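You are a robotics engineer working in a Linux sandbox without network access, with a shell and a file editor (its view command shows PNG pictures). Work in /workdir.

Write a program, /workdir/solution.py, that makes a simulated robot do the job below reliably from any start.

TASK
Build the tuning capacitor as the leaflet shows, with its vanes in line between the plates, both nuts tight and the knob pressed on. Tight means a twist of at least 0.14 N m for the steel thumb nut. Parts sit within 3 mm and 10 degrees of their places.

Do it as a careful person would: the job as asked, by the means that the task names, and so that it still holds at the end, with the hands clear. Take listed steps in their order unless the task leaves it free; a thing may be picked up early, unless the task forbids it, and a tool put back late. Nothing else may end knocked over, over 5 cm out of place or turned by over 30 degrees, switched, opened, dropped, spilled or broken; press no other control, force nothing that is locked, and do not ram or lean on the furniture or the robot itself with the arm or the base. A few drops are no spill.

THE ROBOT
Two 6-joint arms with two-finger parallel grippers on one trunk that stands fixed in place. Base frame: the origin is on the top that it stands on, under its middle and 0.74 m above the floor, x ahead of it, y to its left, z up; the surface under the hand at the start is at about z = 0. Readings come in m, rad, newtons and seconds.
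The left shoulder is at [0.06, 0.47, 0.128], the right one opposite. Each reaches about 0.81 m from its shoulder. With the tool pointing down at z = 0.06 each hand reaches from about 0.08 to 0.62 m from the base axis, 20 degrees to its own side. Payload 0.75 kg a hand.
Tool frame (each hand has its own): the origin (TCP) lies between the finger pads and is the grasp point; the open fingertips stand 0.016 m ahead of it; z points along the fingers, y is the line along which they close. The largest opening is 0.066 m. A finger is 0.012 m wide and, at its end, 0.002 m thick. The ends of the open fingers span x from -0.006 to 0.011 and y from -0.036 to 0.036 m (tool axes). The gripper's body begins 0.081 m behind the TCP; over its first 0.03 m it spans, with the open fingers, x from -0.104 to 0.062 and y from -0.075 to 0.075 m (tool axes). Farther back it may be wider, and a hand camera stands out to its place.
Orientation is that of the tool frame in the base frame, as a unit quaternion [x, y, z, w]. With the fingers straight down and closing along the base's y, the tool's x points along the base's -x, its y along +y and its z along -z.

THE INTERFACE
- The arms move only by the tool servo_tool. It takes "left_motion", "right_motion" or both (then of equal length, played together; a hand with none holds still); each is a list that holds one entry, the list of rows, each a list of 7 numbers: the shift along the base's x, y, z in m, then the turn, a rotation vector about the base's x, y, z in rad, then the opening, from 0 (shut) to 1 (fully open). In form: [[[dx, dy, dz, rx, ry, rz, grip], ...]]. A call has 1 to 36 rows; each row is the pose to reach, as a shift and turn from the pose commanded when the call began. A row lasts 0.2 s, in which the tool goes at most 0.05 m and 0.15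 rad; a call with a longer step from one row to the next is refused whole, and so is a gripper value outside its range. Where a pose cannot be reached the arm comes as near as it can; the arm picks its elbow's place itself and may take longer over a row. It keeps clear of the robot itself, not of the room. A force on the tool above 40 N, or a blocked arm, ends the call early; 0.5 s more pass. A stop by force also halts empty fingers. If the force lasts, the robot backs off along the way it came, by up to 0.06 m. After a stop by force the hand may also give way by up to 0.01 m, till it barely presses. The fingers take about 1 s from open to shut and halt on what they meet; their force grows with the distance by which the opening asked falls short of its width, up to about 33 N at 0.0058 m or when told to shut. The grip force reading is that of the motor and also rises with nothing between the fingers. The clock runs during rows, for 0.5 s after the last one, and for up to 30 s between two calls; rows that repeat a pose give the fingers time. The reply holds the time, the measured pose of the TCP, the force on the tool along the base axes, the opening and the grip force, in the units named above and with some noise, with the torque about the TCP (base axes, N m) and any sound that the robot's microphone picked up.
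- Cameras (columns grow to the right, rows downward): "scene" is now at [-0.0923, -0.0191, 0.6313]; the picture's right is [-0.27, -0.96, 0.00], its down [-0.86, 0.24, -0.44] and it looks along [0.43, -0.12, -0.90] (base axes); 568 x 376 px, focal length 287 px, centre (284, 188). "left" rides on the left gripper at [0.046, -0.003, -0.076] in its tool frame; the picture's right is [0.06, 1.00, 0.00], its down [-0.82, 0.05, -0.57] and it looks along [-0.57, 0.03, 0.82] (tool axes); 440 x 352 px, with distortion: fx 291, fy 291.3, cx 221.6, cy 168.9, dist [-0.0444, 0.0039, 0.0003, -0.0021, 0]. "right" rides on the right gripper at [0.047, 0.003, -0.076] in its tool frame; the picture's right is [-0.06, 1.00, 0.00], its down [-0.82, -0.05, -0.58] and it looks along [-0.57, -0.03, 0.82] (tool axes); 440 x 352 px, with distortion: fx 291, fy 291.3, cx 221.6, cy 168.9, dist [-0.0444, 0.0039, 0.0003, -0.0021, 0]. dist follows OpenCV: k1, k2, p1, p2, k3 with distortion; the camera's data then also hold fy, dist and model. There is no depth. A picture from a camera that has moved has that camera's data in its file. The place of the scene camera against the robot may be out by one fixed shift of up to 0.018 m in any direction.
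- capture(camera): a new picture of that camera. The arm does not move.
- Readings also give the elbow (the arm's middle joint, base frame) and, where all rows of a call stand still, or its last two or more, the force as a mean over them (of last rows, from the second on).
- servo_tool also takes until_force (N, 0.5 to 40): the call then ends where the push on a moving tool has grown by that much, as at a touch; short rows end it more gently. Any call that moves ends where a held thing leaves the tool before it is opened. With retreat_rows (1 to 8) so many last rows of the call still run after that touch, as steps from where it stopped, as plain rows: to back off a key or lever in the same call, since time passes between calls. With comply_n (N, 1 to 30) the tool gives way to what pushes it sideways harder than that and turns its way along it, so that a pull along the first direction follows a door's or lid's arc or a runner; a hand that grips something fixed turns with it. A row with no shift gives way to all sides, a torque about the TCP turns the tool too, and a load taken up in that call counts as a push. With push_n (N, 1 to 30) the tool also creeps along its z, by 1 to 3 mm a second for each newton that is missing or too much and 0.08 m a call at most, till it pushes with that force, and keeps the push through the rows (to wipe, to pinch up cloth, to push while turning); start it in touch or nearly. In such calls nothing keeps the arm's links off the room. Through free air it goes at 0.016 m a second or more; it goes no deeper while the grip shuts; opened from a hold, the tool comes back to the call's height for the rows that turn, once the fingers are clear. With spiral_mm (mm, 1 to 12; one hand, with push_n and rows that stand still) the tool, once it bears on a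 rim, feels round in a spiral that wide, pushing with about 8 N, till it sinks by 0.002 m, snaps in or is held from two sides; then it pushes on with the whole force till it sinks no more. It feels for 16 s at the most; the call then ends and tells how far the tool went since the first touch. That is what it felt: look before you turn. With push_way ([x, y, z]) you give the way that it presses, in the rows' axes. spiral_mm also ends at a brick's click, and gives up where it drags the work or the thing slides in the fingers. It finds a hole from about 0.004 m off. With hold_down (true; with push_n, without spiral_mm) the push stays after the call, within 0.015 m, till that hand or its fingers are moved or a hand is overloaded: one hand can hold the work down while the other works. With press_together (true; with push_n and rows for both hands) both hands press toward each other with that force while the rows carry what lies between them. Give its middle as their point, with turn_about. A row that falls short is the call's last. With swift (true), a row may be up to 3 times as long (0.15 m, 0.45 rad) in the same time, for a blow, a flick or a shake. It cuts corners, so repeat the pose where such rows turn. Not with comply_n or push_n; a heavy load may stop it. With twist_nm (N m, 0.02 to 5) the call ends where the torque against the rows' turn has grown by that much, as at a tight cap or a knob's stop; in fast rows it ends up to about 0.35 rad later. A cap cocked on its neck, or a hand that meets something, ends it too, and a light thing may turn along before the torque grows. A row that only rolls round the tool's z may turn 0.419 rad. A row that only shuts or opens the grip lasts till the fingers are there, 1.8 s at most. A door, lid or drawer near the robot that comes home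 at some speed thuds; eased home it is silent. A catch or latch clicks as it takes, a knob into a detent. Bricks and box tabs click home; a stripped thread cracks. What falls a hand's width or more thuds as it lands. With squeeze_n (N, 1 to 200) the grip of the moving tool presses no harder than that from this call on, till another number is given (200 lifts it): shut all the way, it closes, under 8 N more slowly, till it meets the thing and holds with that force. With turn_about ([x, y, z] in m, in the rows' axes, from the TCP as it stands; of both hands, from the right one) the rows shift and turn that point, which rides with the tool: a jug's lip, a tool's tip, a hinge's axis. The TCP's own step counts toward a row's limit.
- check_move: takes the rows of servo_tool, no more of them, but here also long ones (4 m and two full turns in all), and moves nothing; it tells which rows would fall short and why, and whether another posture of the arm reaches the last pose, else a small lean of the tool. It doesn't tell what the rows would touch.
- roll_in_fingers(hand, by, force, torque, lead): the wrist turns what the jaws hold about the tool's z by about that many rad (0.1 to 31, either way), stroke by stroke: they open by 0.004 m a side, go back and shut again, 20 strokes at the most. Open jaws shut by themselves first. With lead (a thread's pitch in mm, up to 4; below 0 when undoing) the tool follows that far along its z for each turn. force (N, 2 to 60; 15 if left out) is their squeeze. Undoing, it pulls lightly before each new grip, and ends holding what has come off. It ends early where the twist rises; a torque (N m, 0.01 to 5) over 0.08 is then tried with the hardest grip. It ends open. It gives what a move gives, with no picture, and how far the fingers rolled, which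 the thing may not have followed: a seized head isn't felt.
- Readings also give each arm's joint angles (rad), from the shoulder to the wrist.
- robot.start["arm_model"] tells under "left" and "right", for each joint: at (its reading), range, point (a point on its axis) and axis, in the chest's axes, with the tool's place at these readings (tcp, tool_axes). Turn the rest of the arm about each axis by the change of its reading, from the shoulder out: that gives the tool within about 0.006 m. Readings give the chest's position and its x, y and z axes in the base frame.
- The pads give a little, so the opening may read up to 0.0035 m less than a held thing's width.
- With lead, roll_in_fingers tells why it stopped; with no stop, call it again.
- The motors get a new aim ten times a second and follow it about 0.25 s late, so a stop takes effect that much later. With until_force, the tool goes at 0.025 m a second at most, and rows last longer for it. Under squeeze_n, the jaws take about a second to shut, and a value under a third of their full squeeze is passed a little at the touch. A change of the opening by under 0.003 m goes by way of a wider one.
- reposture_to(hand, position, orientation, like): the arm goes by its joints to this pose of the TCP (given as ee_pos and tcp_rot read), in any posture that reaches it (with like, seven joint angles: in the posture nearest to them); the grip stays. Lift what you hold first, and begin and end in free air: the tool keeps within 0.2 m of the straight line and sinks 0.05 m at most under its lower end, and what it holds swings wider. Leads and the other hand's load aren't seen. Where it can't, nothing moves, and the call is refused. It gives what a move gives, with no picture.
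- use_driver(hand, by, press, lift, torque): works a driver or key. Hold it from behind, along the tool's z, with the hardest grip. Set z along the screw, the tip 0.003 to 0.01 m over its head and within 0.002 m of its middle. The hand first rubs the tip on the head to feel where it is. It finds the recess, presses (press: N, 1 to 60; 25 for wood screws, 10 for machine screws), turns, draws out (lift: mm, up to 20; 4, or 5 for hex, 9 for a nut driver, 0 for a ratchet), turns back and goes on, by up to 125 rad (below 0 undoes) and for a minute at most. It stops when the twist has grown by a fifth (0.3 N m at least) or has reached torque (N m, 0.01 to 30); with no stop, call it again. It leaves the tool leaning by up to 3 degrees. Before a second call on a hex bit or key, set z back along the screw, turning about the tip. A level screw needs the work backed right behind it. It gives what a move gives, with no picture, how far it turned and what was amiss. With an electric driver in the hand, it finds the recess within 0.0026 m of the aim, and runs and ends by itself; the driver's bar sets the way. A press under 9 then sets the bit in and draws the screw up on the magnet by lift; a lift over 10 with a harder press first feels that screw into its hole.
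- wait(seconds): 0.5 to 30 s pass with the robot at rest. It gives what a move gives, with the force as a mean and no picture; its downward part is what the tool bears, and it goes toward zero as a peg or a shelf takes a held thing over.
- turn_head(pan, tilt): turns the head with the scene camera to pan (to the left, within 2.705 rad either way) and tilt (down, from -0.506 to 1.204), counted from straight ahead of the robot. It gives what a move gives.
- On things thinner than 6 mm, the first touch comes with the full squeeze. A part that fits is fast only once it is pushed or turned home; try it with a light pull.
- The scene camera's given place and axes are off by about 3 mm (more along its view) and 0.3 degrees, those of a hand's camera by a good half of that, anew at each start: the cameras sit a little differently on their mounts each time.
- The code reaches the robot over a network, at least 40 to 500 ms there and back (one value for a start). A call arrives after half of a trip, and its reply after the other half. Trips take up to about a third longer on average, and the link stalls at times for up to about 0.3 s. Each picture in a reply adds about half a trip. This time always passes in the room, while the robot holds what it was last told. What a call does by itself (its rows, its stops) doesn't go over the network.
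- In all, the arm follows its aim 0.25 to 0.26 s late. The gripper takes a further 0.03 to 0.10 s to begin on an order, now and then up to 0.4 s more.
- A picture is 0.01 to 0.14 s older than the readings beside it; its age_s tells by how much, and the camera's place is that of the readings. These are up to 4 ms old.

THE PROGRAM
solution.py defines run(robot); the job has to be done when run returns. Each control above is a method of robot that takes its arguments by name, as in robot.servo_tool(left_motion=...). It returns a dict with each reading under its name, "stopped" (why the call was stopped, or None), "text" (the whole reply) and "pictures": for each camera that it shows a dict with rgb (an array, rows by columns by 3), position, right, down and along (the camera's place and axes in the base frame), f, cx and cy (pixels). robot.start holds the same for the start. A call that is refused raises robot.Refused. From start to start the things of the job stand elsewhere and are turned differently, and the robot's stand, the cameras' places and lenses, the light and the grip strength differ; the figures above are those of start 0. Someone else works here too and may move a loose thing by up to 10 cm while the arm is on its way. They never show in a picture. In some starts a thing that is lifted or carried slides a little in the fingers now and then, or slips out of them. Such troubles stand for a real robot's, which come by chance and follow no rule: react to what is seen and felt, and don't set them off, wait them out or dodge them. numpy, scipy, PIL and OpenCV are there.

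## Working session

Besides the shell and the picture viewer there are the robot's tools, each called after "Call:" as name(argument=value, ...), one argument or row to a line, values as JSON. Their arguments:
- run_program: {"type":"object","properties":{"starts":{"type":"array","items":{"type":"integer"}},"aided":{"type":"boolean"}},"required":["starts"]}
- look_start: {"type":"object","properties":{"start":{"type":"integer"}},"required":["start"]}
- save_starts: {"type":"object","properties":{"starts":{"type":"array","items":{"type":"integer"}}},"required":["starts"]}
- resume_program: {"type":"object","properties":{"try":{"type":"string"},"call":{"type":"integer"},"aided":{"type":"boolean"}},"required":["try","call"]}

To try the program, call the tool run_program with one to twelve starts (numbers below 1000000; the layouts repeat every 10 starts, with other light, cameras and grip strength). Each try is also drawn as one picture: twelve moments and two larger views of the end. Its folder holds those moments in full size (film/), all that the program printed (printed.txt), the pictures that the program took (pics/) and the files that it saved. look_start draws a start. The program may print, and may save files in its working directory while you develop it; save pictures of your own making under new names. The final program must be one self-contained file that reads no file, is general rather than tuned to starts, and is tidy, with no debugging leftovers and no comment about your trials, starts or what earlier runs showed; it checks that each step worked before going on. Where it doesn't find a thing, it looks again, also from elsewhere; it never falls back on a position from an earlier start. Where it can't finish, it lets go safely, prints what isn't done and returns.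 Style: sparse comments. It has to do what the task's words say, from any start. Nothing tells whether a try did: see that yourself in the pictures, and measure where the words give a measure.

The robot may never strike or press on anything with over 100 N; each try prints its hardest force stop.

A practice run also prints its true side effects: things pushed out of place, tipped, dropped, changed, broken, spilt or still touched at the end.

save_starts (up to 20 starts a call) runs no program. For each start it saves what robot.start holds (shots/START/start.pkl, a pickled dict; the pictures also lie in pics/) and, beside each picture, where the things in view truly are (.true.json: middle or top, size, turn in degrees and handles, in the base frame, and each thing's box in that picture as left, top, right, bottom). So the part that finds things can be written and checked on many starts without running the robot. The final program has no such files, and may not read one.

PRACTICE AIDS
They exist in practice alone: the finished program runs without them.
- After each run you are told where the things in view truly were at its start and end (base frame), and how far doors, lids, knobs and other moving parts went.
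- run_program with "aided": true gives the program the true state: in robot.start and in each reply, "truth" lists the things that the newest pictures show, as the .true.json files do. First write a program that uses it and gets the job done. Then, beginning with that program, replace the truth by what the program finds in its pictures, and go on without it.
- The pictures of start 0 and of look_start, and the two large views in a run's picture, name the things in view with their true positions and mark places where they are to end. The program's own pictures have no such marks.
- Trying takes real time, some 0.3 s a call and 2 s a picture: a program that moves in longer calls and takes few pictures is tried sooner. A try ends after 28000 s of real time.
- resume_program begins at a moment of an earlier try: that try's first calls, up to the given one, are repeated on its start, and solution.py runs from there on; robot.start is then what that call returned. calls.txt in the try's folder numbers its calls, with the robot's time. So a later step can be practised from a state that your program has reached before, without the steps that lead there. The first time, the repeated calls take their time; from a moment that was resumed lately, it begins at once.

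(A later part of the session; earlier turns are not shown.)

```bash
cd /workdir; cat src/50_world.py
```

```text
# ---------------------------------------------------------------- calibration

class Calibration:
    """A Kalman filter over both arms' errors and the foot's pose, fed by pictures of the foot."""
    ARM = np.r_[0.015, 0.012, 0.012, 0.04, 0.035, 0.035, 0.015, 0.015, 0.1, [0.8 * MM] * 3, [0.003] * 3]
    LOCAL = spread(0.1, 0.12, 0.04, 0.03)

    def __init__(self, arms, foot):
        self.arms, self.foot = arms, foot
        self.restart()

    def block(self, arm):
        first = 15 * self.arms.index(arm)
        return slice(first, first + 15)

    def restart(self):
        self.P = np.diag(np.r_[self.ARM, self.ARM, np.zeros(6)] ** 2)
        self.P[30:, 30:] = spread(12, 0.3, 0.03, 2)

    def predict(self, view, T):
        """A thing's pose in a hand camera's axes, and how the arm's errors change it."""
        arm = view.arm
        seen = inv(arm.camera(view.q)) @ T
        slope = [log6(inv(seen) @ inv(arm.camera(view.q, arm.errors + d)) @ T) / 1e-5 for d in 1e-5 * np.eye(15)]
        return seen, np.stack(slope, 1)

    def loosened(self, xy, yaw):
        """The covariance with room for the foot to have been pushed."""
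        P = self.P.copy()
        P[30:, 30:] += spread(xy, 0, 0, yaw)
        return P

    def update(self, view, model, rough=False):
        prior, slope = self.predict(view, self.foot)
        J = np.zeros((6, 36))
        J[:, self.block(view.arm)], J[:, 30:] = slope, np.eye(6)
        for P, least_score, least_count in ((self.P, 0.45, 30), (self.loosened(6, 4), 0.62, 70)):
            S = J @ P @ J.T + self.LOCAL
            trials = [np.eye(4)]
            if rough or S[0, 0] + S[1, 1] > (4 * MM) ** 2:
                turns = [spin(angle * DEG) for angle in (0, -4, 4, -8, 8)]
                trials.append(inv(prior) @ search(view, Model(FOOT_BODY, model.blockers), prior, S, 45, turns).T)
            found = search(view, model, prior, S, 6, trials)
            if found.score > least_score and found.count > least_count and found.cost < 60:
                gain = P @ J.T @ np.linalg.inv(S)
                self.correct(view.arm, gain @ log6(inv(prior) @ found.T), P - gain @ (S - found.cov) @ gain.T)
                view.T = view.arm.camera(view.q)
                return True
        return False

    def correct(self, viewer, step, P):
        for arm in self.arms:
            arm.errors = arm.errors + step[self.block(arm)]
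        self.foot, self.P = self.foot @ exp6(step[30:]), P
        self.P[self.block(viewer), self.block(viewer)] += np.diag((0.003 * self.ARM) ** 2)


# ---------------------------------------------------------------- the bench, and getting about over it

class Item:
    """A part with its pose and that pose's covariance."""

    def __init__(self, kind, T, cov=None, score=0.0):
        self.kind, self.T, self.cov, self.score = kind, T, cov, score

    @property
    def place(self):
        return act(self.T, self.kind.middle)[:2]

    def solids(self):
        return self.kind.model.at(self.T)

    def covers(self, point, margin):
        hull = cv2.convexHull(np.float32(act(self.T, self.kind.standing.corners())[:, :2]))
        return cv2.pointPolygonTest(hull, (float(point[0]), float(point[1])), True) > -margin

    def matches(self, other, within):
        return self.kind.upright is other.kind.upright and np.linalg.norm(self.place - other.place) < within


class Bench:
    """Knows where things stand and moves the hands over them."""
    CEILING = 0.152
    GLANCES = [(0, 0, 0), (-0.055, 0, 0), (0, 0, 0.7), (0, 0, -0.7), (-0.02, 0.04, 0), (-0.02, -0.04, 0),
               (0, 0, 1.5), (0, 0, -1.5)]

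    def __init__(self, robot):
        self.robot = robot
        self.arms = [Arm(robot, 'left'), Arm(robot, 'right')]
        self.items, self.built, self.fixtures = [], [], MAST.at(np.eye(4))
        self.board = self.calibration = None
        self.todo = seats()

    @property
    def foot(self):
        return self.calibration.foot

    def stack(self):
        """The solids of the parts that have been put on, in the foot's axes."""
        return [solid for item in self.built for solid in item.solids()]

    def assembly(self):
        return [(s, self.foot @ T) for s, T in FOOT.standing.solids + self.stack()]

    def room(self, without=None):
        loose = [s for item in self.items if item is not without for s in item.solids()]
        return Room(BOARD.model.at(self.board) + self.assembly() + self.fixtures + loose)

    def beyond_board(self, points):
        local = (np.atleast_2d(points)[:, :2] - self.board[:2, 3]) @ self.board[:2, :2]
        return (np.abs(local) - BOARD.model.corners()[:, :2].max(0)).max(1)

    def grounds(self, point, margin=0.0):
        """The heights of what may be under this point."""
        out = self.beyond_board(point)[0]
        return [z for z, possible in ((BOARD.height, out < margin), (0.0, out >= -margin)) if possible]

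    def lifted(self, arm, tool):
        points = hand_shape(66)[0]
        if arm.held:
            points = np.vstack([points, act(arm.held.T, arm.held.kind.model.corners())])
        return shift(z=max(0.0, self.CEILING - act(tool, points)[:, 2].min())) @ tool

    def way(self, arm, goal):
        stops = [self.lifted(arm, arm.tool()), self.lifted(arm, goal), goal]
        return [T for T, before in zip(stops, [arm.tool()] + stops)
                if T is goal or np.abs(gap(before, T)).max() > 3 * MM]

    def go(self, arm, *goals, **options):
        arrived = arm.move(*goals, **options)
        if arm.held and arm.width < arm.held.kind.width - 6 * MM:
            raise Trouble(f'the {arm.held.kind.name} slipped out of the fingers')
        if not arrived:
            raise Trouble(f'the {arm.side} arm did not arrive: {arm.reply["stopped"] or "it fell short"}')

    def park(self, arm):
        side = np.sign(arm.shoulder[1])
        goal = pointing_down(arm.shoulder[0] + 0.17, arm.shoulder[1] - 0.09 * side, 0.25, -0.5 * side)
        if apart(arm.tool(), goal) > 0.03 or arm.tool()[2, 3] < 0.22:
            self.go(arm, *self.way(arm, self.lifted(arm, goal)))

    def make_way(self, arm):
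        self.park(self.arms[1 - self.arms.index(arm)])

    def travel(self, arm, goal, **options):
        """Goes to a pose over the top of everything, with the other arm out of the way."""
        self.make_way(arm)
        self.go(arm, *self.way(arm, goal), **options)

    def possible(self, arm, goal):
        """Whether the arm can travel to a pose; the other arm is parked for the test."""
        try:
            path = arm.route(self.way(arm, goal))
        except Trouble:
            return False
        self.make_way(arm)
        return arm.can(path)

    def glances(self, arm, place, back, yaw=None):
        """Pictures of a place from above everything, each taken from elsewhere."""
        toward = place - arm.shoulder[:2]
        for heading in [yaw] * (yaw is not None) + [np.arctan2(toward[1], toward[0])]:
            for farther, aside, turn_by in self.GLANCES:
                goal = self.lifted(arm, pointing_down(*place, 0, heading + turn_by) @ shift(back + farther, aside))
                if self.room().clearance(goal, FULL_OPEN) > 0.008 and self.possible(arm, goal):
                    self.travel(arm, goal, grip=FULL_OPEN, rest=2 * (arm.width < 0.06))
                    yield arm.look()


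# ---------------------------------------------------------------- finding things

class Finder(Bench):
    """Finds the foot, the board, the leaflet and the loose parts."""
    KINDS = [PLATE, END_PLATE, VANE, KNOB, SHAFT, SLEEVE, NUT]
    TIPPED = [pose(turn([a * DEG, b * DEG, 0])) for a, b in ((0, 0), (0, 11), (0, -11), (0, 22), (0, -22), (7, 0), (-7, 0))]

    def __init__(self, robot):
        super().__init__(robot)
        self.eye = self.plan_view = None
        self.homes, self.misses = [], []

    def overview(self):
        for arm in self.arms:
            self.park(arm)
        return View(self.robot.capture(camera='scene')['pictures']['scene'])

    def locate(self, view, model, yaws, z, centres, step, least):
        """The pose of a large thing that stands near one of these centres, or None."""
        rows = np.vstack([scan(view, model, yaws, z, centre, 0.25, step) for centre in centres])
        fits = [fit(view, model, inv(view.T) @ shift(x, y, z) @ spin(yaw), spread(6, 6, 0.4, 3))
                for _, x, y, yaw in rows[np.argsort(-rows[:, 0])[:5]]]
        found = max(fits, key=lambda found: found.score * found.count / (found.count + 40))
        T = view.T @ found.T
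        return shift(T[0, 3], T[1, 3], z) @ spin(yaw_of(T)) if found.score > least else None

    def find_foot(self):
        centres = [(x, y) for x in (0.15, 0.4) for y in (-0.25, 0, 0.25)]
        for pan, tilt in ((-0.15, 1.15), (0.35, 1.0), (-0.6, 1.0)):
            self.robot.turn_head(pan=pan, tilt=tilt)
            foot = self.locate(self.overview(), FOOT.standing, FOOT.yaws(5 * MM), BOARD.height, centres, 3 * MM, 0.7)
            if foot is not None:
                return foot
        raise Stuck('the foot is nowhere to be seen')

    def calibrate(self):
        for arm in self.arms:
            self.park(arm)
            for turn_by in (0.0, 0.7, 0.7, -2.1, -0.7):
                if turn_by or arm.width < 0.06:
                    self.go(arm, arm.tool() @ spin(turn_by), grip=FULL_OPEN, rest=4)
                if arm.find_fingers(arm.look()):
                    break
            else:
                raise Stuck(f'the {arm.side} camera does not show the fingers')
        self.calibration = Calibration(self.arms, self.find_foot())
        views = []
        for arm in self.arms:
            toward = self.foot[:2, 3] - arm.shoulder[:2]
            heading, side = np.arctan2(toward[1], toward[0]), np.sign(arm.shoulder[1])
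            for yaw, back, z, lean in ((0.3, 0.09, 0.2, 0), (1.3, 0.07, 0.17, 0), (-1.3, 0.08, 0.17, 0),
                                       (-0.2, 0.15, 0.175, 0.35), (0, 0.045, 0.165, 0)):
                for nearer in np.arange(0, 0.4, 0.02):
                    goal = pointing_down(*(self.foot[:2, 3] - nearer * toward), z, heading + side * yaw)
                    goal = goal @ shift(back) @ pitch(-lean)
                    if arm.joints(goal) is not None and arm.joints(goal)[2] > 0.7:
                        self.travel(arm, goal)
                        views.append(arm.look())
                        self.calibration.update(views[-1], FOOT.standing, rough=True)
                        break
        self.calibration.restart()
        good = [view.arm for view in views if self.calibration.update(view, FOOT.standing)]
        if any(good.count(arm) < 3 for arm in self.arms):
            raise Stuck('the hand cameras do not show the foot well enough')
        return views

    def prepare(self):
        """Calibrates the arms and cameras on the foot, and takes stock."""
        views, view = self.calibrate(), self.overview()
        found = search(view, FOOT.standing, inv(view.T) @ self.foot, spread(12, 10, 0.15, 0.7), 14)
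        self.eye = view.T = self.foot @ inv(found.T) if found.score > 0.5 else view.T
        self.find_furniture(view)
        for arm in self.arms:
            arm.balance = self.white_balance([view for view in views if view.arm is arm])
        self.survey(view)
        self.homes = [Item(item.kind, item.T) for item in self.items]

    def find_furniture(self, view):
        prior = inv(view.T) @ self.foot @ shift(z=-BOARD.height)
        found = search(view, BOARD.model, prior, spread(40, 0.5, 0.1, 3), 30, [spin(a * DEG) for a in (0, -4, 4, 90)])
        if found.score < 0.5:
            raise Stuck('the board under the foot is not to be seen')
        T = view.T @ found.T
        self.board = shift(T[0, 3], T[1, 3]) @ spin(yaw_of(T))
        behind = [self.board[:2, 3] + (0.27, y) for y in (-0.12, 0.12)]
        leaflet = self.locate(view, LEAFLET.model, np.arange(-20, 21) * DEG, 0.0, behind, 4 * MM, 0.55)
        if leaflet is not None:
            self.fixtures += LEAFLET.model.at(leaflet)

    def white_balance(self, views):
        """Colour gains that make the board grey."""
        grid = np.stack(np.meshgrid(*[np.linspace(-0.95, 0.95, 40)] * 2, [1.0]), -1).reshape(-1, 3)
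        points = act(self.board, grid * BOARD.model.corners().max(0))
        points = points[np.linalg.norm(points[:, :2] - self.foot[:2, 3], axis=1) > 0.11]
        colours = np.vstack([view.sample(uv[None])[0][view.sees(uv)] for view in views for uv in [view.project(points)]])
        shares = np.median(colours / colours.mean(1, keepdims=True).clip(1), 0)
        return np.float32(1 / shares)

    def foot_model(self):
        return FOOT.standing.behind(self.stack())

    def scene(self):
        """A picture of the scene camera; a foot that it shows to have moved is found anew."""
        view, model = self.overview(), self.foot_model()
        view.T = self.eye
        if fit(view, model, inv(view.T) @ self.foot, spread(1, 1, 0.1, 0.5)).score < 0.6:
            foot = self.locate(view, model, FOOT.yaws(5 * MM), BOARD.height, [self.foot[:2, 3]], 3 * MM, 0.65)
            if foot is not None:
                self.calibration.foot, self.calibration.P = foot, self.calibration.loosened(4, 2)
        return view

    def tiles(self, view, kind, centre, radius):
        """Middles and sizes of the squares in which to look for a part."""
        if kind.tint:
            places = blobs(view, kind.tint, 0.018, *((200, 900) if kind is SHAFT else (20, 500)))
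            if kind is SHAFT:
                places = places + 9 * MM * unit((places - view.T[:3, 3]) * [1, 1, 0])
            return [(p[:2], 0.024) for p in places if np.linalg.norm(p[:2] - centre) < radius]
        count = int(2 * radius / 0.15) + 1
        size = 2 * radius / count
        offsets = (np.arange(count) + 0.5) * size - radius
        return [(centre + (x, y), size) for x in offsets for y in offsets]

    def spot(self, view, kind, centre, radius):
        """Parts of one kind that a picture shows within a circle, the likeliest first."""
        far = view.T[2, 3] > 0.45
        found, margin = [], 0.2 if self.homes else 0.13
        for form in [kind] + ([LYING[kind]] if kind in LYING and not far else []):
            if form is FALLEN_SHAFT:
                found += [self.match_shaft([view], centre, radius)] if all(item.score < 0.55 for item in found) else []
                continue
            step = (2.5 if form.flat else 1.5) * MM * (1 if far else 0.65)
            for place, size in self.tiles(view, form, centre, radius):
                rim = np.c_[ring(*place, size / 3, 8), np.full(8, 0.015)]
                if self.beyond_board(rim).min() > margin or not view.sees(view.project(rim)).any():
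                    continue
                if far and kind.tint:
                    found.append(self.guess(view, kind, place))
                    continue
                for ground in self.grounds(place, size / 2):
                    for z in ground + np.array(kind.raised[:1] if far else kind.raised):
                        for merit, x, y, yaw in scan(view, form.standing, form.yaws(1.6 * step), z, place, size, step):
                            if merit > 0.28 and ground in self.grounds(np.array([x, y]), 8 * MM):
                                found += [self.judge(view, form, shift(x, y, z) @ spin(yaw + other))
                                          for other in np.arange(4 if form.period == np.pi else 1) * np.pi / 2]
        kept = []
        for item in sorted(found, key=lambda item: -item.score):
            if item.score > (0.85 if far else 0.5) and self.beyond_board(item.place)[0] < margin:
                if not any(item.matches(other, 0.65 * kind.width + 3 * MM) for other in kept):
                    kept.append(item)
        return kept

    def match_shaft(self, views, centre, radius):
        T, merit = ShaftShape(views, lambda places: BOARD.height * (self.beyond_board(places) < 0)).find(centre, radius)
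        return Item(FALLEN_SHAFT, T, spread(1, 1.5, (0.1, 2), 1), merit + 0.06)

    def guess(self, view, kind, place):
        """A part of which only a patch of colour shows."""
        z = self.grounds(place)[0]
        if kind is not SHAFT:
            place = view.on_level(view.project(np.r_[place, 0.018]), z + kind.height / 2)[0]
        return Item(kind, shift(place[0], place[1], z), spread(4, 1, 0.2, 0.1), 0.9)

    def judge(self, view, kind, T):
        """Fits a part that rests level, or else one that has come down on something."""
        model, prior = kind.standing.behind(self.fixtures, T), inv(view.T) @ T
        cov = spread(3, 1.2, 1.0 if kind is SHAFT else 0.25, 8 if kind.period else 0.1)
        found = fit(view, model, prior, cov, reaches=(2, 1.5, 1.5) if view.T[2, 3] > 0.45 else (3, 2, 1.5, 1.5))
        if kind.flat and self.homes and 0.35 < found.score < 0.85:
            tipped = search(view, model, prior, spread(4, 6, 10, 8), 5, self.TIPPED)
            lowest = act(view.T @ tipped.T, kind.model.corners())[:, 2].min()
            if tipped.score > found.score + 0.12 and tilt_of(view.T @ tipped.T) < 35 * DEG and lowest > -8 * MM:
                found = tipped
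        score = found.score * min(1, found.count / max(1, len(shown_edges(kind.standing, found.T))) / 0.6)
        if kind is VANE:
            uv = view.px(act(found.T, np.c_[ring(0.024, 0, 0.011, 12) * [1, 2], np.zeros(12)]))
            copper = has_tint(view, view.sample(uv[None]), COPPER)[0][view.sees(uv)]
            score = min(1, score * (0.6 + 0.55 * copper.sum() / max(1, len(copper))))
        return Item(kind, view.T @ found.T, found.cov, score)

    def confirm(self, view, item, first):
        """The part as a second picture shows it, which also tells how high it lies; or None."""
        if item.kind is FALLEN_SHAFT:
            found = self.match_shaft([first, view], item.T[:2, 3], 0.03)
            return found if found.score > 0.48 else None
        ray = np.r_[unit(act(inv(item.T), first.T[:3, 3])), 0, 0, 0]
        cov = item.cov + (8 * MM) ** 2 * np.outer(ray, ray) + spread(0.5, 0.5, 0.3, 0.3)
        found = search(view, item.kind.standing.behind(self.assembly(), item.T), inv(view.T) @ item.T, cov, 8)
        T = view.T @ found.T
        if found.score < 0.5 or not -0.011 < T[2, 3] < 0.05:
            return None
        levels = [ground + raised for ground in self.grounds(item.place, 0.012) for raised in item.kind.raised]
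        level = min(levels, key=lambda z: abs(z - T[2, 3]))
        if abs(level - T[2, 3]) > 6.5 * MM or tilt_of(T) > 3 * DEG:
            return Item(item.kind, T, found.cov + spread(0.5, 1, 0.2, 0.1), found.score)
        return self.judge(view, item.kind, shift(*view.on_level(view.project(T[:3, 3]), level)[0]) @ spin(yaw_of(T)))

    def sighted(self, view, kind, centre, radius):
        """Parts of one kind in a picture, but for those that would lie within something else."""
        view.hide_solids(self.assembly() + [(s, T) for s, T in self.fixtures if kind is not SHAFT or s is not HOLDER], 2)
        others = [Item(FOOT, self.foot)] + [item for item in self.items if item.kind.upright is not kind]
        return [item for item in self.spot(view, kind, centre, radius)
                if kind.flat and item.score > 0.8 or not any(other.covers(item.place, 2 * MM) for other in others)]

    def note(self, found):
        self.items = [item for item in self.items if not any(item.matches(new, 0.012) for new in found)] + found

    def survey(self, view=None):
        """Takes stock of the loose parts with the scene camera."""
        view = self.plan_view = view or self.scene()
        view.balance = self.white_balance([view])
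        known, self.items = self.items, []
        for kind in self.KINDS:
            if any(seat.kind is kind for seat in self.todo):
                self.items += self.sighted(view, kind, self.board[:2, 3], 0.45)
        self.items += [item for item in known if not any(item.matches(new, 0.02) for new in self.items)]

    def seek(self, kind, place):
        """Looks round a place with the nearer hand's camera."""
        for arm in sorted(self.arms, key=lambda arm: np.linalg.norm(place - arm.shoulder[:2])):
            for view in self.glances(arm, place, 0.07):
                self.note(self.sighted(view, kind, place, 0.11))
                return

    def comb(self, kind, around):
        """Searches the bench for a part, yielding after each look."""
        yield self.survey()
        grid = [self.board[:2, 3] + (x, y) for x in np.linspace(-0.2, 0.16, 4) for y in np.linspace(-0.33, 0.33, 6)]
        for place in sorted(grid + [around], key=lambda place: np.linalg.norm(place - around)):
            yield self.seek(kind, place)
        raise Stuck(f'no {kind.name} is to be found where it can be taken')

    def resting_places(self, item):
        """Where a part can be set down: rows of its middle's place, the height there and its yaw, if that matters."""
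        others = [other for other in self.items if other is not item] + [Item(FOOT, self.foot)]
        homes = [home for home in self.homes if home.kind is item.kind and item.kind.flat
                 and not any(other.covers(home.place, 0.01) for other in others)]
        for home in sorted(homes, key=lambda home: np.linalg.norm(home.place - item.place)):
            yield home.place, home.T[2, 3], yaw_of(home.T)
        slender = item.kind is FALLEN_SHAFT
        view, reach = self.plan_view, 0.018 + (0 if slender else item.kind.radius)
        edges = np.max(view.edge_maps(), 0)
        patch = np.vstack([ring(0, 0, r, 16) for r in np.linspace(0.003, reach, 8)])

        def busy(place):
            uv = view.project(np.c_[patch + place, np.full(len(patch), BOARD.height)])
            if self.beyond_board(place)[0] > -reach or not view.sees(uv).all():
                return 1.0
            u, v = np.rint(uv).astype(int).T + 80
            return max(np.mean(edges[v, u] > 0.3), *(other.covers(place, reach) for other in others))

        grid = np.stack(np.meshgrid(np.arange(-9, 10), np.arange(-18, 19)), -1) * 0.015 + self.board[:2, 3]
        shares, places = np.float32([[busy(place) for place in row] for row in grid]), []
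        for heading in np.arange(9) * 20 * DEG if slender else [None]:
            end = np.rint([3.4 * np.cos(heading), 3.4 * np.sin(heading)] if slender else [0, 0]).astype(int)
            span = cv2.line(np.zeros((7, 7), np.uint8), (3 - end).tolist(), (3 + end).tolist(), 1)
            worst = cv2.dilate(shares, span, borderValue=1)
            places += [(10 * share + np.linalg.norm(place - item.place), place, heading)
                       for share, place in zip(worst[worst < 1], grid[worst < 1])]
        for _, place, heading in sorted(places, key=lambda row: row[0])[:400:4]:
            yield place, BOARD.height, heading
```

```bash
cd /workdir; cat src/60_skills.py
```

```text
# ---------------------------------------------------------------- taking parts up and setting them down

def lean_of(tool):
    """How far the fingers point toward where the camera looks."""
    return np.arctan2(-tool[2, 0], -tool[2, 2])


def leans(tool):
    return abs(lean_of(tool)) > 12 * DEG


class Handler(Finder):
    """Chooses grips, picks parts up and watches them in the fingers."""
    STEADY = spread(0.3, 0.15, 0.3, 0.6)
    SLIDING = spread((1.5, 0.3), 4, (1, 5), 1)

    def __init__(self, robot):
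        super().__init__(robot)
        self.failed = []

    def opening(self, kind):
        return min(FULL_OPEN, kind.width + (10 if kind.flat else 9) * MM)

    def hand_cost(self, arm, tool, width, room):
        """How awkward a pose of the hand is; None where it cannot be taken."""
        clearance = room.clearance(tool, width)
        if clearance < 0.8 * MM or arm.joints(shift(z=0.025) @ tool) is None:
            return None
        joints = [arm.joints(tool), arm.passing(self.lifted(arm, shift(z=0.02) @ tool))]
        if any(q is None for q in joints):
            return None
        corners = act(tool, hand_shape(round(width / MM))[0])
        inward = np.linalg.norm(corners[:-8, :2] - arm.shoulder[:2], axis=1).min()
        if inward < 0.085:
            return None
        overhang = max(0.0, self.beyond_board(corners[corners[:, 2] < 0.2]).max(initial=0))
        overhang *= 1 + 4 * abs(lean_of(tool))
        stretched = sum(max(0.0, 0.8 - min(q[k] for q in joints)) for k in (2, 4))
        twisted = max(0.0, abs(joints[0][5]) - 2.2)
        cramped = 0.5 * max(0.0, 5 - clearance / MM) + max(0.0, 0.12 - inward) / 0.003
        return cramped + overhang / 0.03 + 5 * stretched + 3 * twisted

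    def put_poses(self, arm, seat, in_tool, room):
        """Ways to hold a part over its seat: rows of cost, the seat's pose and the height of letting go."""
        options = []
        blind = lean_of(inv(in_tool)) > 30 * DEG
        for T in [] if blind or seat.stop and leans(inv(in_tool)) else seat.turns():
            for rise in (1 * MM, 4 * MM, 7 * MM):
                tool = self.foot @ shift(z=rise) @ T @ inv(in_tool)
                key = (arm.side, *(tool[:3] * 400).round().ravel())
                if key not in room.known:
                    room.known[key] = self.hand_cost(arm, tool, seat.kind.width + 6 * MM, room)
                if room.known[key] is not None:
                    askew = abs(wrap(yaw_of(inv(self.foot) @ tool @ DOWN)))
                    options.append((room.known[key] + 0.8 * askew + rise / 0.005, T, max(seat.stop, T[2, 3] + rise)))
        return sorted(options, key=lambda option: option[0])

    def clutter(self, view, item, tool):
        """How much the picture shows of other things where the fingertips would land."""
        half = self.opening(item.kind) / 2
        pad = [(x * MM, side * (half + y * MM), 0.0165) for x in range(-5, 11) for y in range(-2, 6) for side in (1, -1)]
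        uv = view.project(act(tool, pad))
        own = cv2.convexHull(np.float32(view.project(act(item.T, item.kind.standing.corners()))))
        uv = uv[view.sees(uv) & [cv2.pointPolygonTest(own, tuple(p), True) < -2.5 for p in uv.tolist()]]
        u, v = np.rint(uv).astype(int).T + 80
        return 8 * np.max([m[v, u] for m in view.edge_maps()], 0).clip(0.25).sum() / len(pad) - 2 * len(uv) / len(pad)

    def grips(self, item, arms, room, view=None):
        """Rows of cost, arm and grip (in the part's axes) for the ways to take hold of a part."""
        kind, options = item.kind, []
        for grip in kind.grips:
            penalty = 5 * (kind is kind.upright and leans(grip))
            if penalty and any(cost < penalty for cost, _, _ in options):
                continue
            tips = act(item.T @ grip, hand_shape(round(self.opening(kind) / MM))[0])
            tips = tips[tips[:, 2] < tips[:, 2].min() + 0.012]
            depth = max(self.grounds(tip, 4 * MM)[0] - tip[2] for tip in tips)
            grip = shift(z=np.clip(depth + 1.2 * MM, 0, 6.5 * MM)) @ grip
            tool = item.T @ grip
            failures = sum(np.all(np.abs(gap(tool, T)) < [0.006] * 3 + [0.4] * 3) for T in self.failed)
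            for arm in arms if failures < 2 else ():
                cost = self.hand_cost(arm, tool, self.opening(kind), room)
                if cost is not None:
                    cost += 0.3 * abs(arm.joints(tool)[5] - (arm.q[5] if view else 0)) + (arm.side == 'left')
                    if view is not None and not kind.flat:
                        cost += 3 * self.clutter(view, item, tool)
                    options.append((cost + penalty + 4 * failures, arm, grip))
        return options

    def best(self, item, options):
        for _, arm, grip in sorted(options, key=lambda option: option[0])[:16]:
            if self.possible(arm, item.T @ grip):
                return arm, grip
        return None

    def plan(self, item, seat, arms, view=None):
        """The best arm and grip for taking a part straight to its seat, or None."""
        if item.kind not in (seat.kind, FALLEN_SHAFT):
            return None
        room, options = self.room(item), []
        for cost, arm, grip in self.grips(item, arms, room, view):
            puts = self.put_poses(arm, seat, inv(grip) @ item.kind.rest, room)
            if puts:
                options.append((cost + puts[0][0], arm, grip))
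        return self.best(item, options)

    def put_lean(self, item, grip):
        """The lean at which a part taken with this grip is set down, and what it then lacks of standing upright."""
        lean = lean_of(grip)
        if item.kind in (item.kind.upright, FALLEN_SHAFT):
            return lean, 0.0
        put = 0.0 if abs(lean) < 0.1 else -35 * DEG if lean > 0 else 50 * DEG
        return put, np.pi / 2 - abs(lean - put)

    def plan_relay(self, item, arms, view=None):
        """The best arm and grip for setting a part down elsewhere, upright if that can be."""
        if item.kind is SHAFT:
            return None
        return self.best(item, [(cost + 6 * self.put_lean(item, grip)[1], arm, grip)
                                for cost, arm, grip in self.grips(item, arms, self.room(item), view)])

    def clear_height(self, poses, width, room):
        """The least rise at which the hand can pass through these poses."""
        between = [pose(A[:3, :3], A[:3, 3] + t * (B - A)[:3, 3])
                   for A, B in zip(poses, poses[1:]) for t in np.linspace(0, 1, 5)]
        for rise in np.arange(0, 0.12, 0.008):
            if min(room.clearance(shift(z=rise) @ T, width) for T in between) > 7 * MM:
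                return rise
        return None

    def refine(self, view, item, doubt):
        item.cov = item.cov + spread(doubt, 0.8 * doubt, 0.1, 0.1)
        model = item.kind.standing.behind(self.assembly(), item.T)
        found = search(view, model, inv(view.T) @ item.T, item.cov, 6)
        if found.score > 0.42:
            item.T, item.cov = view.T @ found.T, found.cov
        return found.score > 0.42

    def approach(self, arm, item, grip):
        """Looks at a part from two places above; returns it as they show it, with the last picture."""
        self.items.remove(item)
        seen = first = None
        heading = yaw_of(item.T @ grip @ DOWN)
        if item.kind is FALLEN_SHAFT:
            toward = np.arctan2(*(item.place - arm.shoulder[:2])[::-1])
            heading = toward + wrap(heading + np.pi / 2 - toward, np.pi)
        for view in islice(self.glances(arm, item.place, 0.06 + item.kind.radius / 3, heading), 3):
            found = seen and self.confirm(view, seen, first)
            if found:
                self.note([found])
                return found, view
            seen = min(self.sighted(view, item.kind.upright, item.T[:2, 3], 0.035), default=None,
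                       key=lambda seen: np.linalg.norm(seen.place - item.place) / 0.05 - seen.score)
            first = view
        self.misses.append(item)
        return None, None

    def hover_over(self, arm, item, grip):
        """Measures a part from two places near by and ends above it; returns whether it is still there."""
        kind, room = item.kind, self.room(item)
        above = shift(z=kind.height + 0.012 - act(grip, hand_shape(66)[0])[:, 2].min()) @ grip
        for back in (0.015, 0.0) if kind.flat else (-0.022, 0.022, 0.0):
            near = above @ shift(back)
            rise = self.clear_height([item.T @ near, item.T @ above], FULL_OPEN, room)
            if rise is not None and self.possible(arm, shift(z=rise) @ item.T @ near):
                self.travel(arm, shift(z=rise) @ item.T @ near, grip=FULL_OPEN)
                if not self.refine(arm.look(), item, 0.25 + 2 * abs(lean_of(grip))):
                    return False
                self.go(arm, shift(z=rise) @ item.T @ above)
                return self.refine(arm.look(), item, 0.25)
        self.travel(arm, self.lifted(arm, item.T @ above), grip=self.opening(kind))
        return True

    def grasp(self, arm, item, grip):
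        """Closes the fingers on a part and lifts it."""
        if not self.hover_over(arm, item, grip):
            return False
        kind, tips, tool = item.kind, [TIPS[:3, 3]], item.T @ grip
        overlap = kind.height - act(grip, hand_shape(66)[0])[:, 2].min()
        over = shift(z=0.03 if kind is SHAFT else overlap + 0.004) @ tool
        if arm.tool()[2, 3] - over[2, 3] > 0.012:
            self.go(arm, arm.tool(), grip=self.opening(kind), rest=2)
        self.go(arm, over, grip=self.opening(kind), rest=2)
        arm.settle(over, tips, 1.0 * MM)
        for _ in range(2):
            self.go(arm, tool, speed=0.05, contact=overlap < 2.5 * MM)
            short = arm.tool()[2, 3] - tool[2, 3] > 4.5 * MM
            if not short or arm.push > 9:
                break
        if short:
            return False
        if overlap < 2.5 * MM:
            self.go(arm, shift(z=-3.5 * MM) @ tool, speed=0.03, contact=True)
        else:
            arm.settle(tool, tips, 1.2 * MM, 3)
        if not self.close_on(arm, item, grip):
            return False
        self.items.remove(item)
        if kind is SHAFT:
            self.fixtures.append((HOLDER, item.T))
            self.go(arm, shift(z=0.035) @ arm.tool(), speed=0.08)
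        self.go(arm, self.lifted(arm, arm.tool()))
        return True

    def close_on(self, arm, item, grip):
        arm.jaws(0, squeeze_n=200)
        if abs(arm.width + 1.5 * MM - item.kind.width) > 3.5 * MM:
            return False
        arm.held = Item(item.kind, inv(arm.tool()) @ item.T)
        arm.held.T[1, 3] = inv(grip)[1, 3]
        arm.held.origin = item.T
        self.regard(arm, spread(0.8, 0.25, 0.5, 2 if item.kind.period else 0.1))
        return True

    def regard(self, arm, cov=STEADY):
        """Looks how the part lies in the fingers; returns the picture with that part masked."""
        view, held = arm.look(), arm.held
        prior = arm.hand @ held.T
        rods = [(s, T) for s, T in self.assembly() if s in RODS or s in dict(SHAFT.model.solids)]
        model = held.kind.model.behind(rods, view.T @ prior)
        found = search(view, model, prior, cov, 2)
        pads = inv(held.T) @ TIPS @ shift(z=-4 * MM)
        sliding = adjoint(pads) @ self.SLIDING @ adjoint(pads).T + self.STEADY
        angles = (0, -2.5, 2.5, -5, 5, -8, 8, -12, 12) if held.kind.flat or held.kind is SHAFT else (0,)
        slid = search(view, model, prior, sliding, 30, [pads @ pitch(a * DEG) @ inv(pads) for a in angles], 4)
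        points = shown_edges(model, prior)[:, :3]
        moved = np.linalg.norm(view.px(act(slid.T, points)) - view.px(act(prior, points)), axis=1)
        if moved.max(initial=0) > 3 and slid.score > 0.45 and slid.merit > found.merit + 0.06:
            found = slid
        held.T, held.score = inv(arm.hand) @ found.T, found.score
        view.hide_solids(held.kind.model.at(view.T @ found.T), 3)
        held.view = view
        return view

    def let_go(self, arm, width):
        arm.jaws(width)
        arm.held = None
        self.go(arm, self.lifted(arm, arm.tool()))

    def set_down(self, arm, tool):
        held = arm.held
        self.travel(arm, shift(z=0.025) @ tool)
        self.go(arm, shift(z=0.006) @ tool, speed=0.08)
        arm.settle(shift(z=0.006) @ tool, [TIPS[:3, 3]], 1.5 * MM, 3)
        self.go(arm, tool, speed=0.03, contact=True)
        self.let_go(arm, self.opening(held.kind))

    def relay(self, arm, item, grip, seat):
        """Sets the held part down where it can be taken for its seat."""
        room, lean, held = self.room(), self.put_lean(item, grip)[0], arm.held
        hand = hand_shape(round(self.opening(held.kind) / MM))[0]
        kind = FALLEN_SHAFT if seat.kind is SHAFT else seat.kind
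        for place, level, heading in self.resting_places(item):
            options = []
            for yaw in np.arange(24) * 15 * DEG:
                tool = pointing_down(0, 0, 0, yaw, lean)
                if heading is not None:
                    tool = spin(wrap(heading - yaw_of(tool @ held.T), np.pi)) @ tool
                lowest = act(tool @ held.T, held.kind.model.corners())[:, 2].min() - level
                lowest = min(lowest, act(tool, hand)[:, 2].min() - MM - self.grounds(place)[0])
                tool = shift(*(place - act(tool @ held.T, held.kind.middle)[:2]), -lowest) @ tool
                cost = self.hand_cost(arm, tool, self.opening(held.kind), room)
                if cost is not None and not any(np.abs(tool - other).max() < 0.05 for _, other in options):
                    options.append((cost + 0.3 * np.abs(arm.joints(tool) - arm.q).sum(), tool))
            for _, tool in sorted(options, key=lambda option: option[0])[:6 if kind.period else 1]:
                T = shift(*place, level) @ spin(yaw_of(tool @ held.T)) @ shift(*-kind.middle[:2])
                moved = Item(kind, T, spread(4, 1, 0.2, 0.1), 1.0)
                if self.plan(moved, seat, self.arms) and self.possible(arm, tool):
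                    self.set_down(arm, tool)
                    self.items.append(moved)
                    return
        raise Trouble(f'there is no room to set the {seat.kind.name} down')

    def choose(self, seat):
        """A part for this seat, with the arm and the grip that suit it; one that may lie on others goes first."""
        def missed(item):
            return sum(item.matches(miss, 0.012) for miss in self.misses)

        def doubt(item):
            off_board = np.clip(self.beyond_board(item.place)[0] / 0.01, 0, 1) + (self.beyond_board(item.place)[0] > 0.13)
            return 3 * missed(item) + off_board - round(item.score, 1) - np.sign(seat.T[1, 3]) * item.place[1]

        items = sorted((item for item in self.items if item.kind.upright is seat.kind and missed(item) < 2), key=doubt)
        strays = [item for item in items if item.kind.flat and not any(item.matches(home, 0.015) for home in self.homes)]
        for group in (strays, items):
            for planner in (lambda item: self.plan(item, seat, self.arms), lambda item: self.plan_relay(item, self.arms)):
                for item in group:
                    choice = planner(item)
                    if choice:
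                        return (item, *choice)
        return None

    def pick(self, seat):
        """Takes up a part for this seat; returns the arm that holds it."""
        last, looks = self.foot[:2, 3], None
        for _ in range(12):
            while (chosen := self.choose(seat)) is None:
                looks = looks or self.comb(seat.kind, last)
                next(looks)
            item, arm, grip = chosen
            last = item.place
            item, view = self.approach(arm, item, grip)
            if item is not None:
                direct = self.plan(item, seat, [arm], view) or self.plan(item, seat, self.arms)
                choice = direct or self.plan_relay(item, [arm], view) or self.plan_relay(item, self.arms)
                if choice is None:
                    self.misses.append(item)
                    continue
                arm, grip = choice
                self.failed.append(item.T @ grip)
                if self.grasp(arm, item, grip):
                    self.failed.pop()
                    if direct:
                        held = arm.held
                        held.kind, held.T, held.origin = seat.kind, held.T @ held.kind.rest, item.T @ held.kind.rest
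                        return arm
                    self.relay(arm, item, grip, seat)
                    continue
                self.items.remove(item)
                self.let_go(arm, max(arm.width, self.opening(seat.kind)))
            self.survey()
        raise Stuck(f'no {seat.kind.name} could be picked up')
```

```bash
cd /workdir; cat src/70_build.py
```

```text
# ---------------------------------------------------------------- building

class Builder(Handler):
    """Puts each part into its seat and checks it there."""
    NUDGES = [(0, 0, 0), (0, 0, 0), (1, 0, 4), (-1, 0, -4), (0, 1, 8), (0, -1, -8),
              (1.5, 1.5, 13), (-1.5, -1.5, -13), (1.5, -1.5, 19), (-1.5, 1.5, -19)]
    STROKE = 2.5
    TIGHT, ENOUGH = 0.21, 0.17

    def holding_at(self, arm, place, z):
        """The tool's pose that has the held part at this height over its place."""
        return self.foot @ shift(z=z - place[2, 3]) @ place @ inv(arm.held.T)

    def height(self, arm, seat):
        return act(inv(self.foot) @ arm.tool() @ arm.held.T, seat.holes)[:, 2].max()

    def way_in(self, arm, seat):
        options = self.put_poses(arm, seat, arm.held.T, self.room())
        if not options:
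            raise Trouble(f'the {seat.kind.name} lies askew in the fingers')
        return options[0][1:]

    def sight_posts(self, arm, seat):
        """Measures the foot from a place near the seat from which the held part hides little of it."""
        goal = self.lifted(arm, self.holding_at(arm, self.way_in(arm, seat)[0], seat.entries[0] + 0.022))
        model, mask = self.foot_model(), arm.held.view

        def shown(tool):
            T = arm.hand @ inv(tool) @ self.foot
            E = shown_edges(model, T)
            seen = across(mask, T, E)[2]
            return min(seen.sum(), 100) + 2 * min(30, (seen & (E[:, 2] > 0.08)).sum()) - apart(tool, goal) / 0.002

        places = [goal] + [shift(x, y) @ goal for r in (0.03, 0.05) for x, y in ring(0, 0, r, 8)]
        for tool in islice((T for T in sorted(places, key=shown, reverse=True) if self.possible(arm, T)), 3):
            self.travel(arm, tool)
            if self.calibration.update(self.regard(arm), model):
                return True
        return False

    def hover(self, arm, seat):
        """Brings the held part over its rods; returns its place and the height at which to let go."""
        if not self.sight_posts(arm, seat):
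            self.scene()
            if not self.sight_posts(arm, seat):
                raise Trouble('the foot is not to be seen where it stood')
        place, end = self.way_in(arm, seat)
        goal = self.holding_at(arm, place, seat.entries[0] + 0.011)
        self.go(arm, *self.way(arm, goal), speed=0.15)
        self.calibration.update(self.regard(arm), self.foot_model())
        return place, end

    def lower(self, arm, seat, place, end):
        """Lowers the held part step by step; where it catches, it is raised and tried a little aside."""
        top, stride = seat.entries[0], 0.014 if len(seat.holes) > 1 else 0.022
        z, nudge = min(top + 0.003, self.height(arm, seat)), 0
        for _ in range(30):
            if z <= end:
                return
            x, y, yaw = self.NUDGES[nudge]
            nudged = place @ shift(x * MM, y * MM) @ spin(yaw * DEG * (seat.kind is VANE and z < top))
            if z > top:
                arm.settle(self.holding_at(arm, nudged, z), act(arm.held.T, seat.holes), 0.5 * MM, 5)
            ahead = [entry - 0.007 if z < entry + 0.005 else entry + 0.003 for entry in seat.entries if entry < z]
            target = max([end, z - stride] + ahead)
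            self.go(arm, self.holding_at(arm, nudged, target), speed=0.05, contact=True)
            self.regard(arm)
            z = self.height(arm, seat)
            if z - target < (3 if arm.push > 11 else 6.2) * MM:
                z, nudge = target, 0
                continue
            nudge += 1
            if nudge == len(self.NUDGES):
                break
            z = top + 0.003 if z > top - 0.003 else z + 0.003
            self.go(arm, self.holding_at(arm, place, z), speed=0.05, contact=True)
            self.calibration.update(self.regard(arm), self.foot_model())
        raise Trouble(f'the {seat.kind.name} does not go down')

    def grip_nut(self, arm, seat, place):
        """Opens, turns the wrist back and takes the nut squarely; returns how high it stands over its seat."""
        arm.jaws(self.opening(NUT))
        arm.held = None
        arm.roll(-self.STROKE - arm.wrist)
        found = self.find_on_rods(arm.look(), seat, place, 0.33)
        if found is None:
            raise Trouble('the nut is not to be seen on its post')
        goal = self.foot @ pointing_down(*place[:2, 3], found[2, 3] + 0.022, yaw_of(inv(self.foot) @ arm.tool() @ DOWN))
        arm.settle(goal, [(0, 0, 0.012)], 0.7 * MM, 4)
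        arm.jaws(0, squeeze_n=200)
        if arm.width < NUT.width - 4.5 * MM:
            raise Trouble('the fingers missed the nut')
        return found[2, 3] - place[2, 3]

    def tighten(self, arm, friction):
        """Turns the seated nut on in small steps; returns the most twist that it took, less the wrist's friction."""
        start, twists, most = arm.tool()[:3, 3], [0.0, 0.0], 0.0
        while most < self.TIGHT and arm.wrist < 2.9 and len(twists) < 42:
            arm.roll(0.035)
            twists.append(arm.twist - friction)
            slid = np.linalg.norm(arm.tool()[:3, 3] - start) > 3 * MM
            if slid or len(twists) > 12 and np.mean(twists[-8:]) < 0.03:
                break
            most = max(most, np.mean(twists[-3:]))
        return most

    def screw(self, arm, seat, place):
        """Runs the nut down stroke by stroke, bearing on it as far as the grip allows so that the foot stays put."""
        idle, twists = [0.06], []
        for _ in range(22):
            rise = self.grip_nut(arm, seat, place)
            light = np.clip(0.6 * (arm.squeeze - 14), 2, 12)
            arm.bear(10 if rise > 3 * MM else min(10, light))
            if arm.roll(self.STROKE - arm.wrist, step=0.155, twist_nm=0.08):
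                idle.append(arm.twist)
            elif rise < 2.5 * MM:
                arm.bear(light)
                twists.append(self.tighten(arm, max(0.04, np.median(idle))))
            arm.bear(0)
            if max(twists, default=0) >= (self.TIGHT if len(twists) < 4 else self.ENOUGH):
                return
        raise Trouble('the nut does not come tight')

    def press(self, arm):
        """Presses the knob harder and harder till it snaps on."""
        arm.held.origin = None
        for force in (8, 11, 14, 17, 20, 24, 28):
            arm.bear(force)
            if arm.reply.get('heard'):
                break
        arm.bear(10)
        arm.bear(0)

    def find_on_rods(self, view, seat, place, least=0.5):
        """The part's pose on its rods, in the foot's axes, as this picture shows it; or None."""
        self.calibration.update(view, self.foot_model().behind(seat.kind.model.at(place)))

        def trial(z, yaw=0.0):
            T = shift(z=z) @ place @ spin(yaw)
            model = seat.kind.model.behind(Model(RODS).solids + self.stack(), T)
            cov = spread(0.4, 1.5, 1.0, 4 if seat.kind.period else 0.1)
            return z, fit(view, model, inv(view.T) @ self.foot @ T, cov, reaches=(3, 2, 1.5))

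        trials = [trial(z) for z in np.arange(0, seat.entries[0] - place[2, 3] + 0.002, 0.003)]
        if seat.kind is VANE:
            z = max(trials, key=lambda row: row[1].merit)[0]
            trials += [trial(z, yaw * DEG) for yaw in range(-42, 43, 6)]
        found = max(trials, key=lambda row: row[1].merit)[1]
        return inv(self.foot) @ view.T @ found.T if found.score > least and found.count > 15 else None

    def inspect(self, arm, seat, place):
        """Looks for the part on its rods, from several sides if need be."""
        for view in islice(self.glances(arm, (self.foot @ place)[:2, 3], 0.055, yaw_of(arm.tool() @ DOWN)), 6):
            found = self.find_on_rods(view, seat, place)
            if found is not None:
                return found
        return None

    def regrip(self, arm, seat, found):
        """Takes hold again of a part that is on its rods; returns the arm."""
        item = Item(seat.kind, self.foot @ found)
        choice = self.plan(item, seat, [arm]) or self.plan(item, seat, self.arms)
        if not choice:
            raise Trouble(f'the {seat.kind.name} hangs out of reach')
        arm, grip = choice
        over = shift(z=0.02) @ item.T @ grip
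        self.travel(arm, over, grip=self.opening(seat.kind))
        arm.settle(over, [TIPS[:3, 3]], 1.0 * MM)
        self.go(arm, item.T @ grip, speed=0.06)
        arm.settle(item.T @ grip, [TIPS[:3, 3]], 0.8 * MM, 3)
        if not self.close_on(arm, item, grip):
            raise Trouble(f'the {seat.kind.name} could not be taken hold of')
        arm.held.origin = None
        return arm

    def unload(self):
        """Gets both hands empty and clear; a loose part is put back where it was taken."""
        for arm in self.arms:
            held = arm.held
            if held and held.origin is not None and arm.width > held.kind.width - 6 * MM:
                try:
                    self.go(arm, self.lifted(arm, arm.tool()), speed=0.08)
                    self.regard(arm)
                    self.set_down(arm, held.origin @ inv(held.T))
                except Trouble as trouble:
                    print(trouble)
            if arm.held or arm.tool()[2, 3] < self.CEILING:
                self.let_go(arm, max(arm.width, held.kind.width if held else 0) + 8 * MM)

    def install(self, seat):
        """Takes a part to its seat, and after a mishap goes on with what is found; returns the arm."""
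        arm, place, found = self.arms[1], seat.T, None
        for _ in range(6):
            done, on_rods = False, found is not None
            try:
                if on_rods:
                    arm, end = self.regrip(arm, seat, found), max(seat.stop, place[2, 3] + MM)
                else:
                    arm = self.pick(seat)
                    place, end = self.hover(arm, seat)
                on_rods = True
                self.lower(arm, seat, place, end)
                if seat.kind is NUT:
                    self.screw(arm, seat, place)
                if seat.kind is KNOB:
                    self.press(arm)
                self.let_go(arm, seat.kind.width + 8 * MM)
                done = True
            except Trouble as trouble:
                print(trouble)
                arm = next((other for other in self.arms if other.held), arm)
            last = arm.tool()[:2, 3]
            self.unload()
            self.calibration.P = self.calibration.loosened(*((1, 0.7) if seat.stop else (0.15, 0.1)))
            found = self.inspect(arm, seat, place) if on_rods else None
            if found is None:
                self.survey()
                self.seek(seat.kind, last)
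            elif found[2, 3] < place[2, 3] + 2.5 * MM and (done or not seat.stop):
                self.built.append(Item(seat.kind, place))
                return arm
        raise Stuck(f'the {seat.kind.name} does not stay in its place')

    def vane_angle(self, view):
        """How far the vanes are turned out from between the plates, or None if the picture does not show it."""
        axle = shift(BUSH[0] * MM, BUSH[1] * MM)
        discs = [item.solids()[0] for item in self.built if item.kind is VANE]
        model = Model([(s, shift(z=T[2, 3])) for s, T in discs])
        rest = [(s, T) for s, T in self.stack() if s is not discs[0][0]]
        fits = [fit(view, model.behind(rest, T), inv(view.T) @ self.foot @ T, spread(0.5, 0.5, 0.2, 3), reaches=(3, 2, 1.5))
                for T in (axle @ spin(angle * DEG) for angle in range(-44, 45, 4))]
        found = max(fits, key=lambda found: found.merit)
        return yaw_of(inv(self.foot) @ view.T @ found.T) if found.score > 0.65 and found.count > 15 else None

    def look_at_vanes(self, arm, knob):
        for view in self.glances(arm, (self.foot @ knob.T)[:2, 3], 0.06, yaw_of(self.foot)):
            self.calibration.update(view, self.foot_model())
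            angle = self.vane_angle(view)
            if angle is not None:
                return angle
        raise Stuck('the vanes are not to be seen between the plates')

    def line_up(self, arm, knob):
        """Turns the vanes by the knob till they lie between the plates."""
        for tolerance in (3, 4, 6):
            angle = self.look_at_vanes(arm, knob)
            if abs(angle) < tolerance * DEG:
                return
            arm = self.regrip(arm, knob, knob.T)
            for _ in range(4):
                arm.roll(angle, step=0.1)
                angle = self.vane_angle(self.regard(arm)) or 0.0
                if abs(angle) < DEG or abs(arm.wrist + angle) > self.STROKE:
                    break
            self.let_go(arm, KNOB.width + 8 * MM)
        if abs(self.look_at_vanes(arm, knob)) > 8 * DEG:
            raise Stuck('the vanes do not stay in line')

    def build(self):
        self.prepare()
        while self.todo:
            seat = self.todo[0]
            arm = self.install(seat)
            self.todo.pop(0)
            self.items = [item for item in self.items if any(item.kind.upright is later.kind for later in self.todo)]
        self.line_up(arm, seat)

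    def withdraw(self):
        self.unload()
        for arm in self.arms:
            self.park(arm)


def run(robot):
    builder = Builder(robot)
    try:
        builder.build()
        print('The capacitor is built.')
    except Exception as trouble:
        missing = ', '.join(seat.kind.name for seat in builder.todo) or 'lining up the vanes'
        print(f'Stopped because {trouble}. Not done: {missing}.')
    try:
        builder.withdraw()
    except (Trouble, robot.Refused) as trouble:
        print(f'The hands are not parked because {trouble}.')
```

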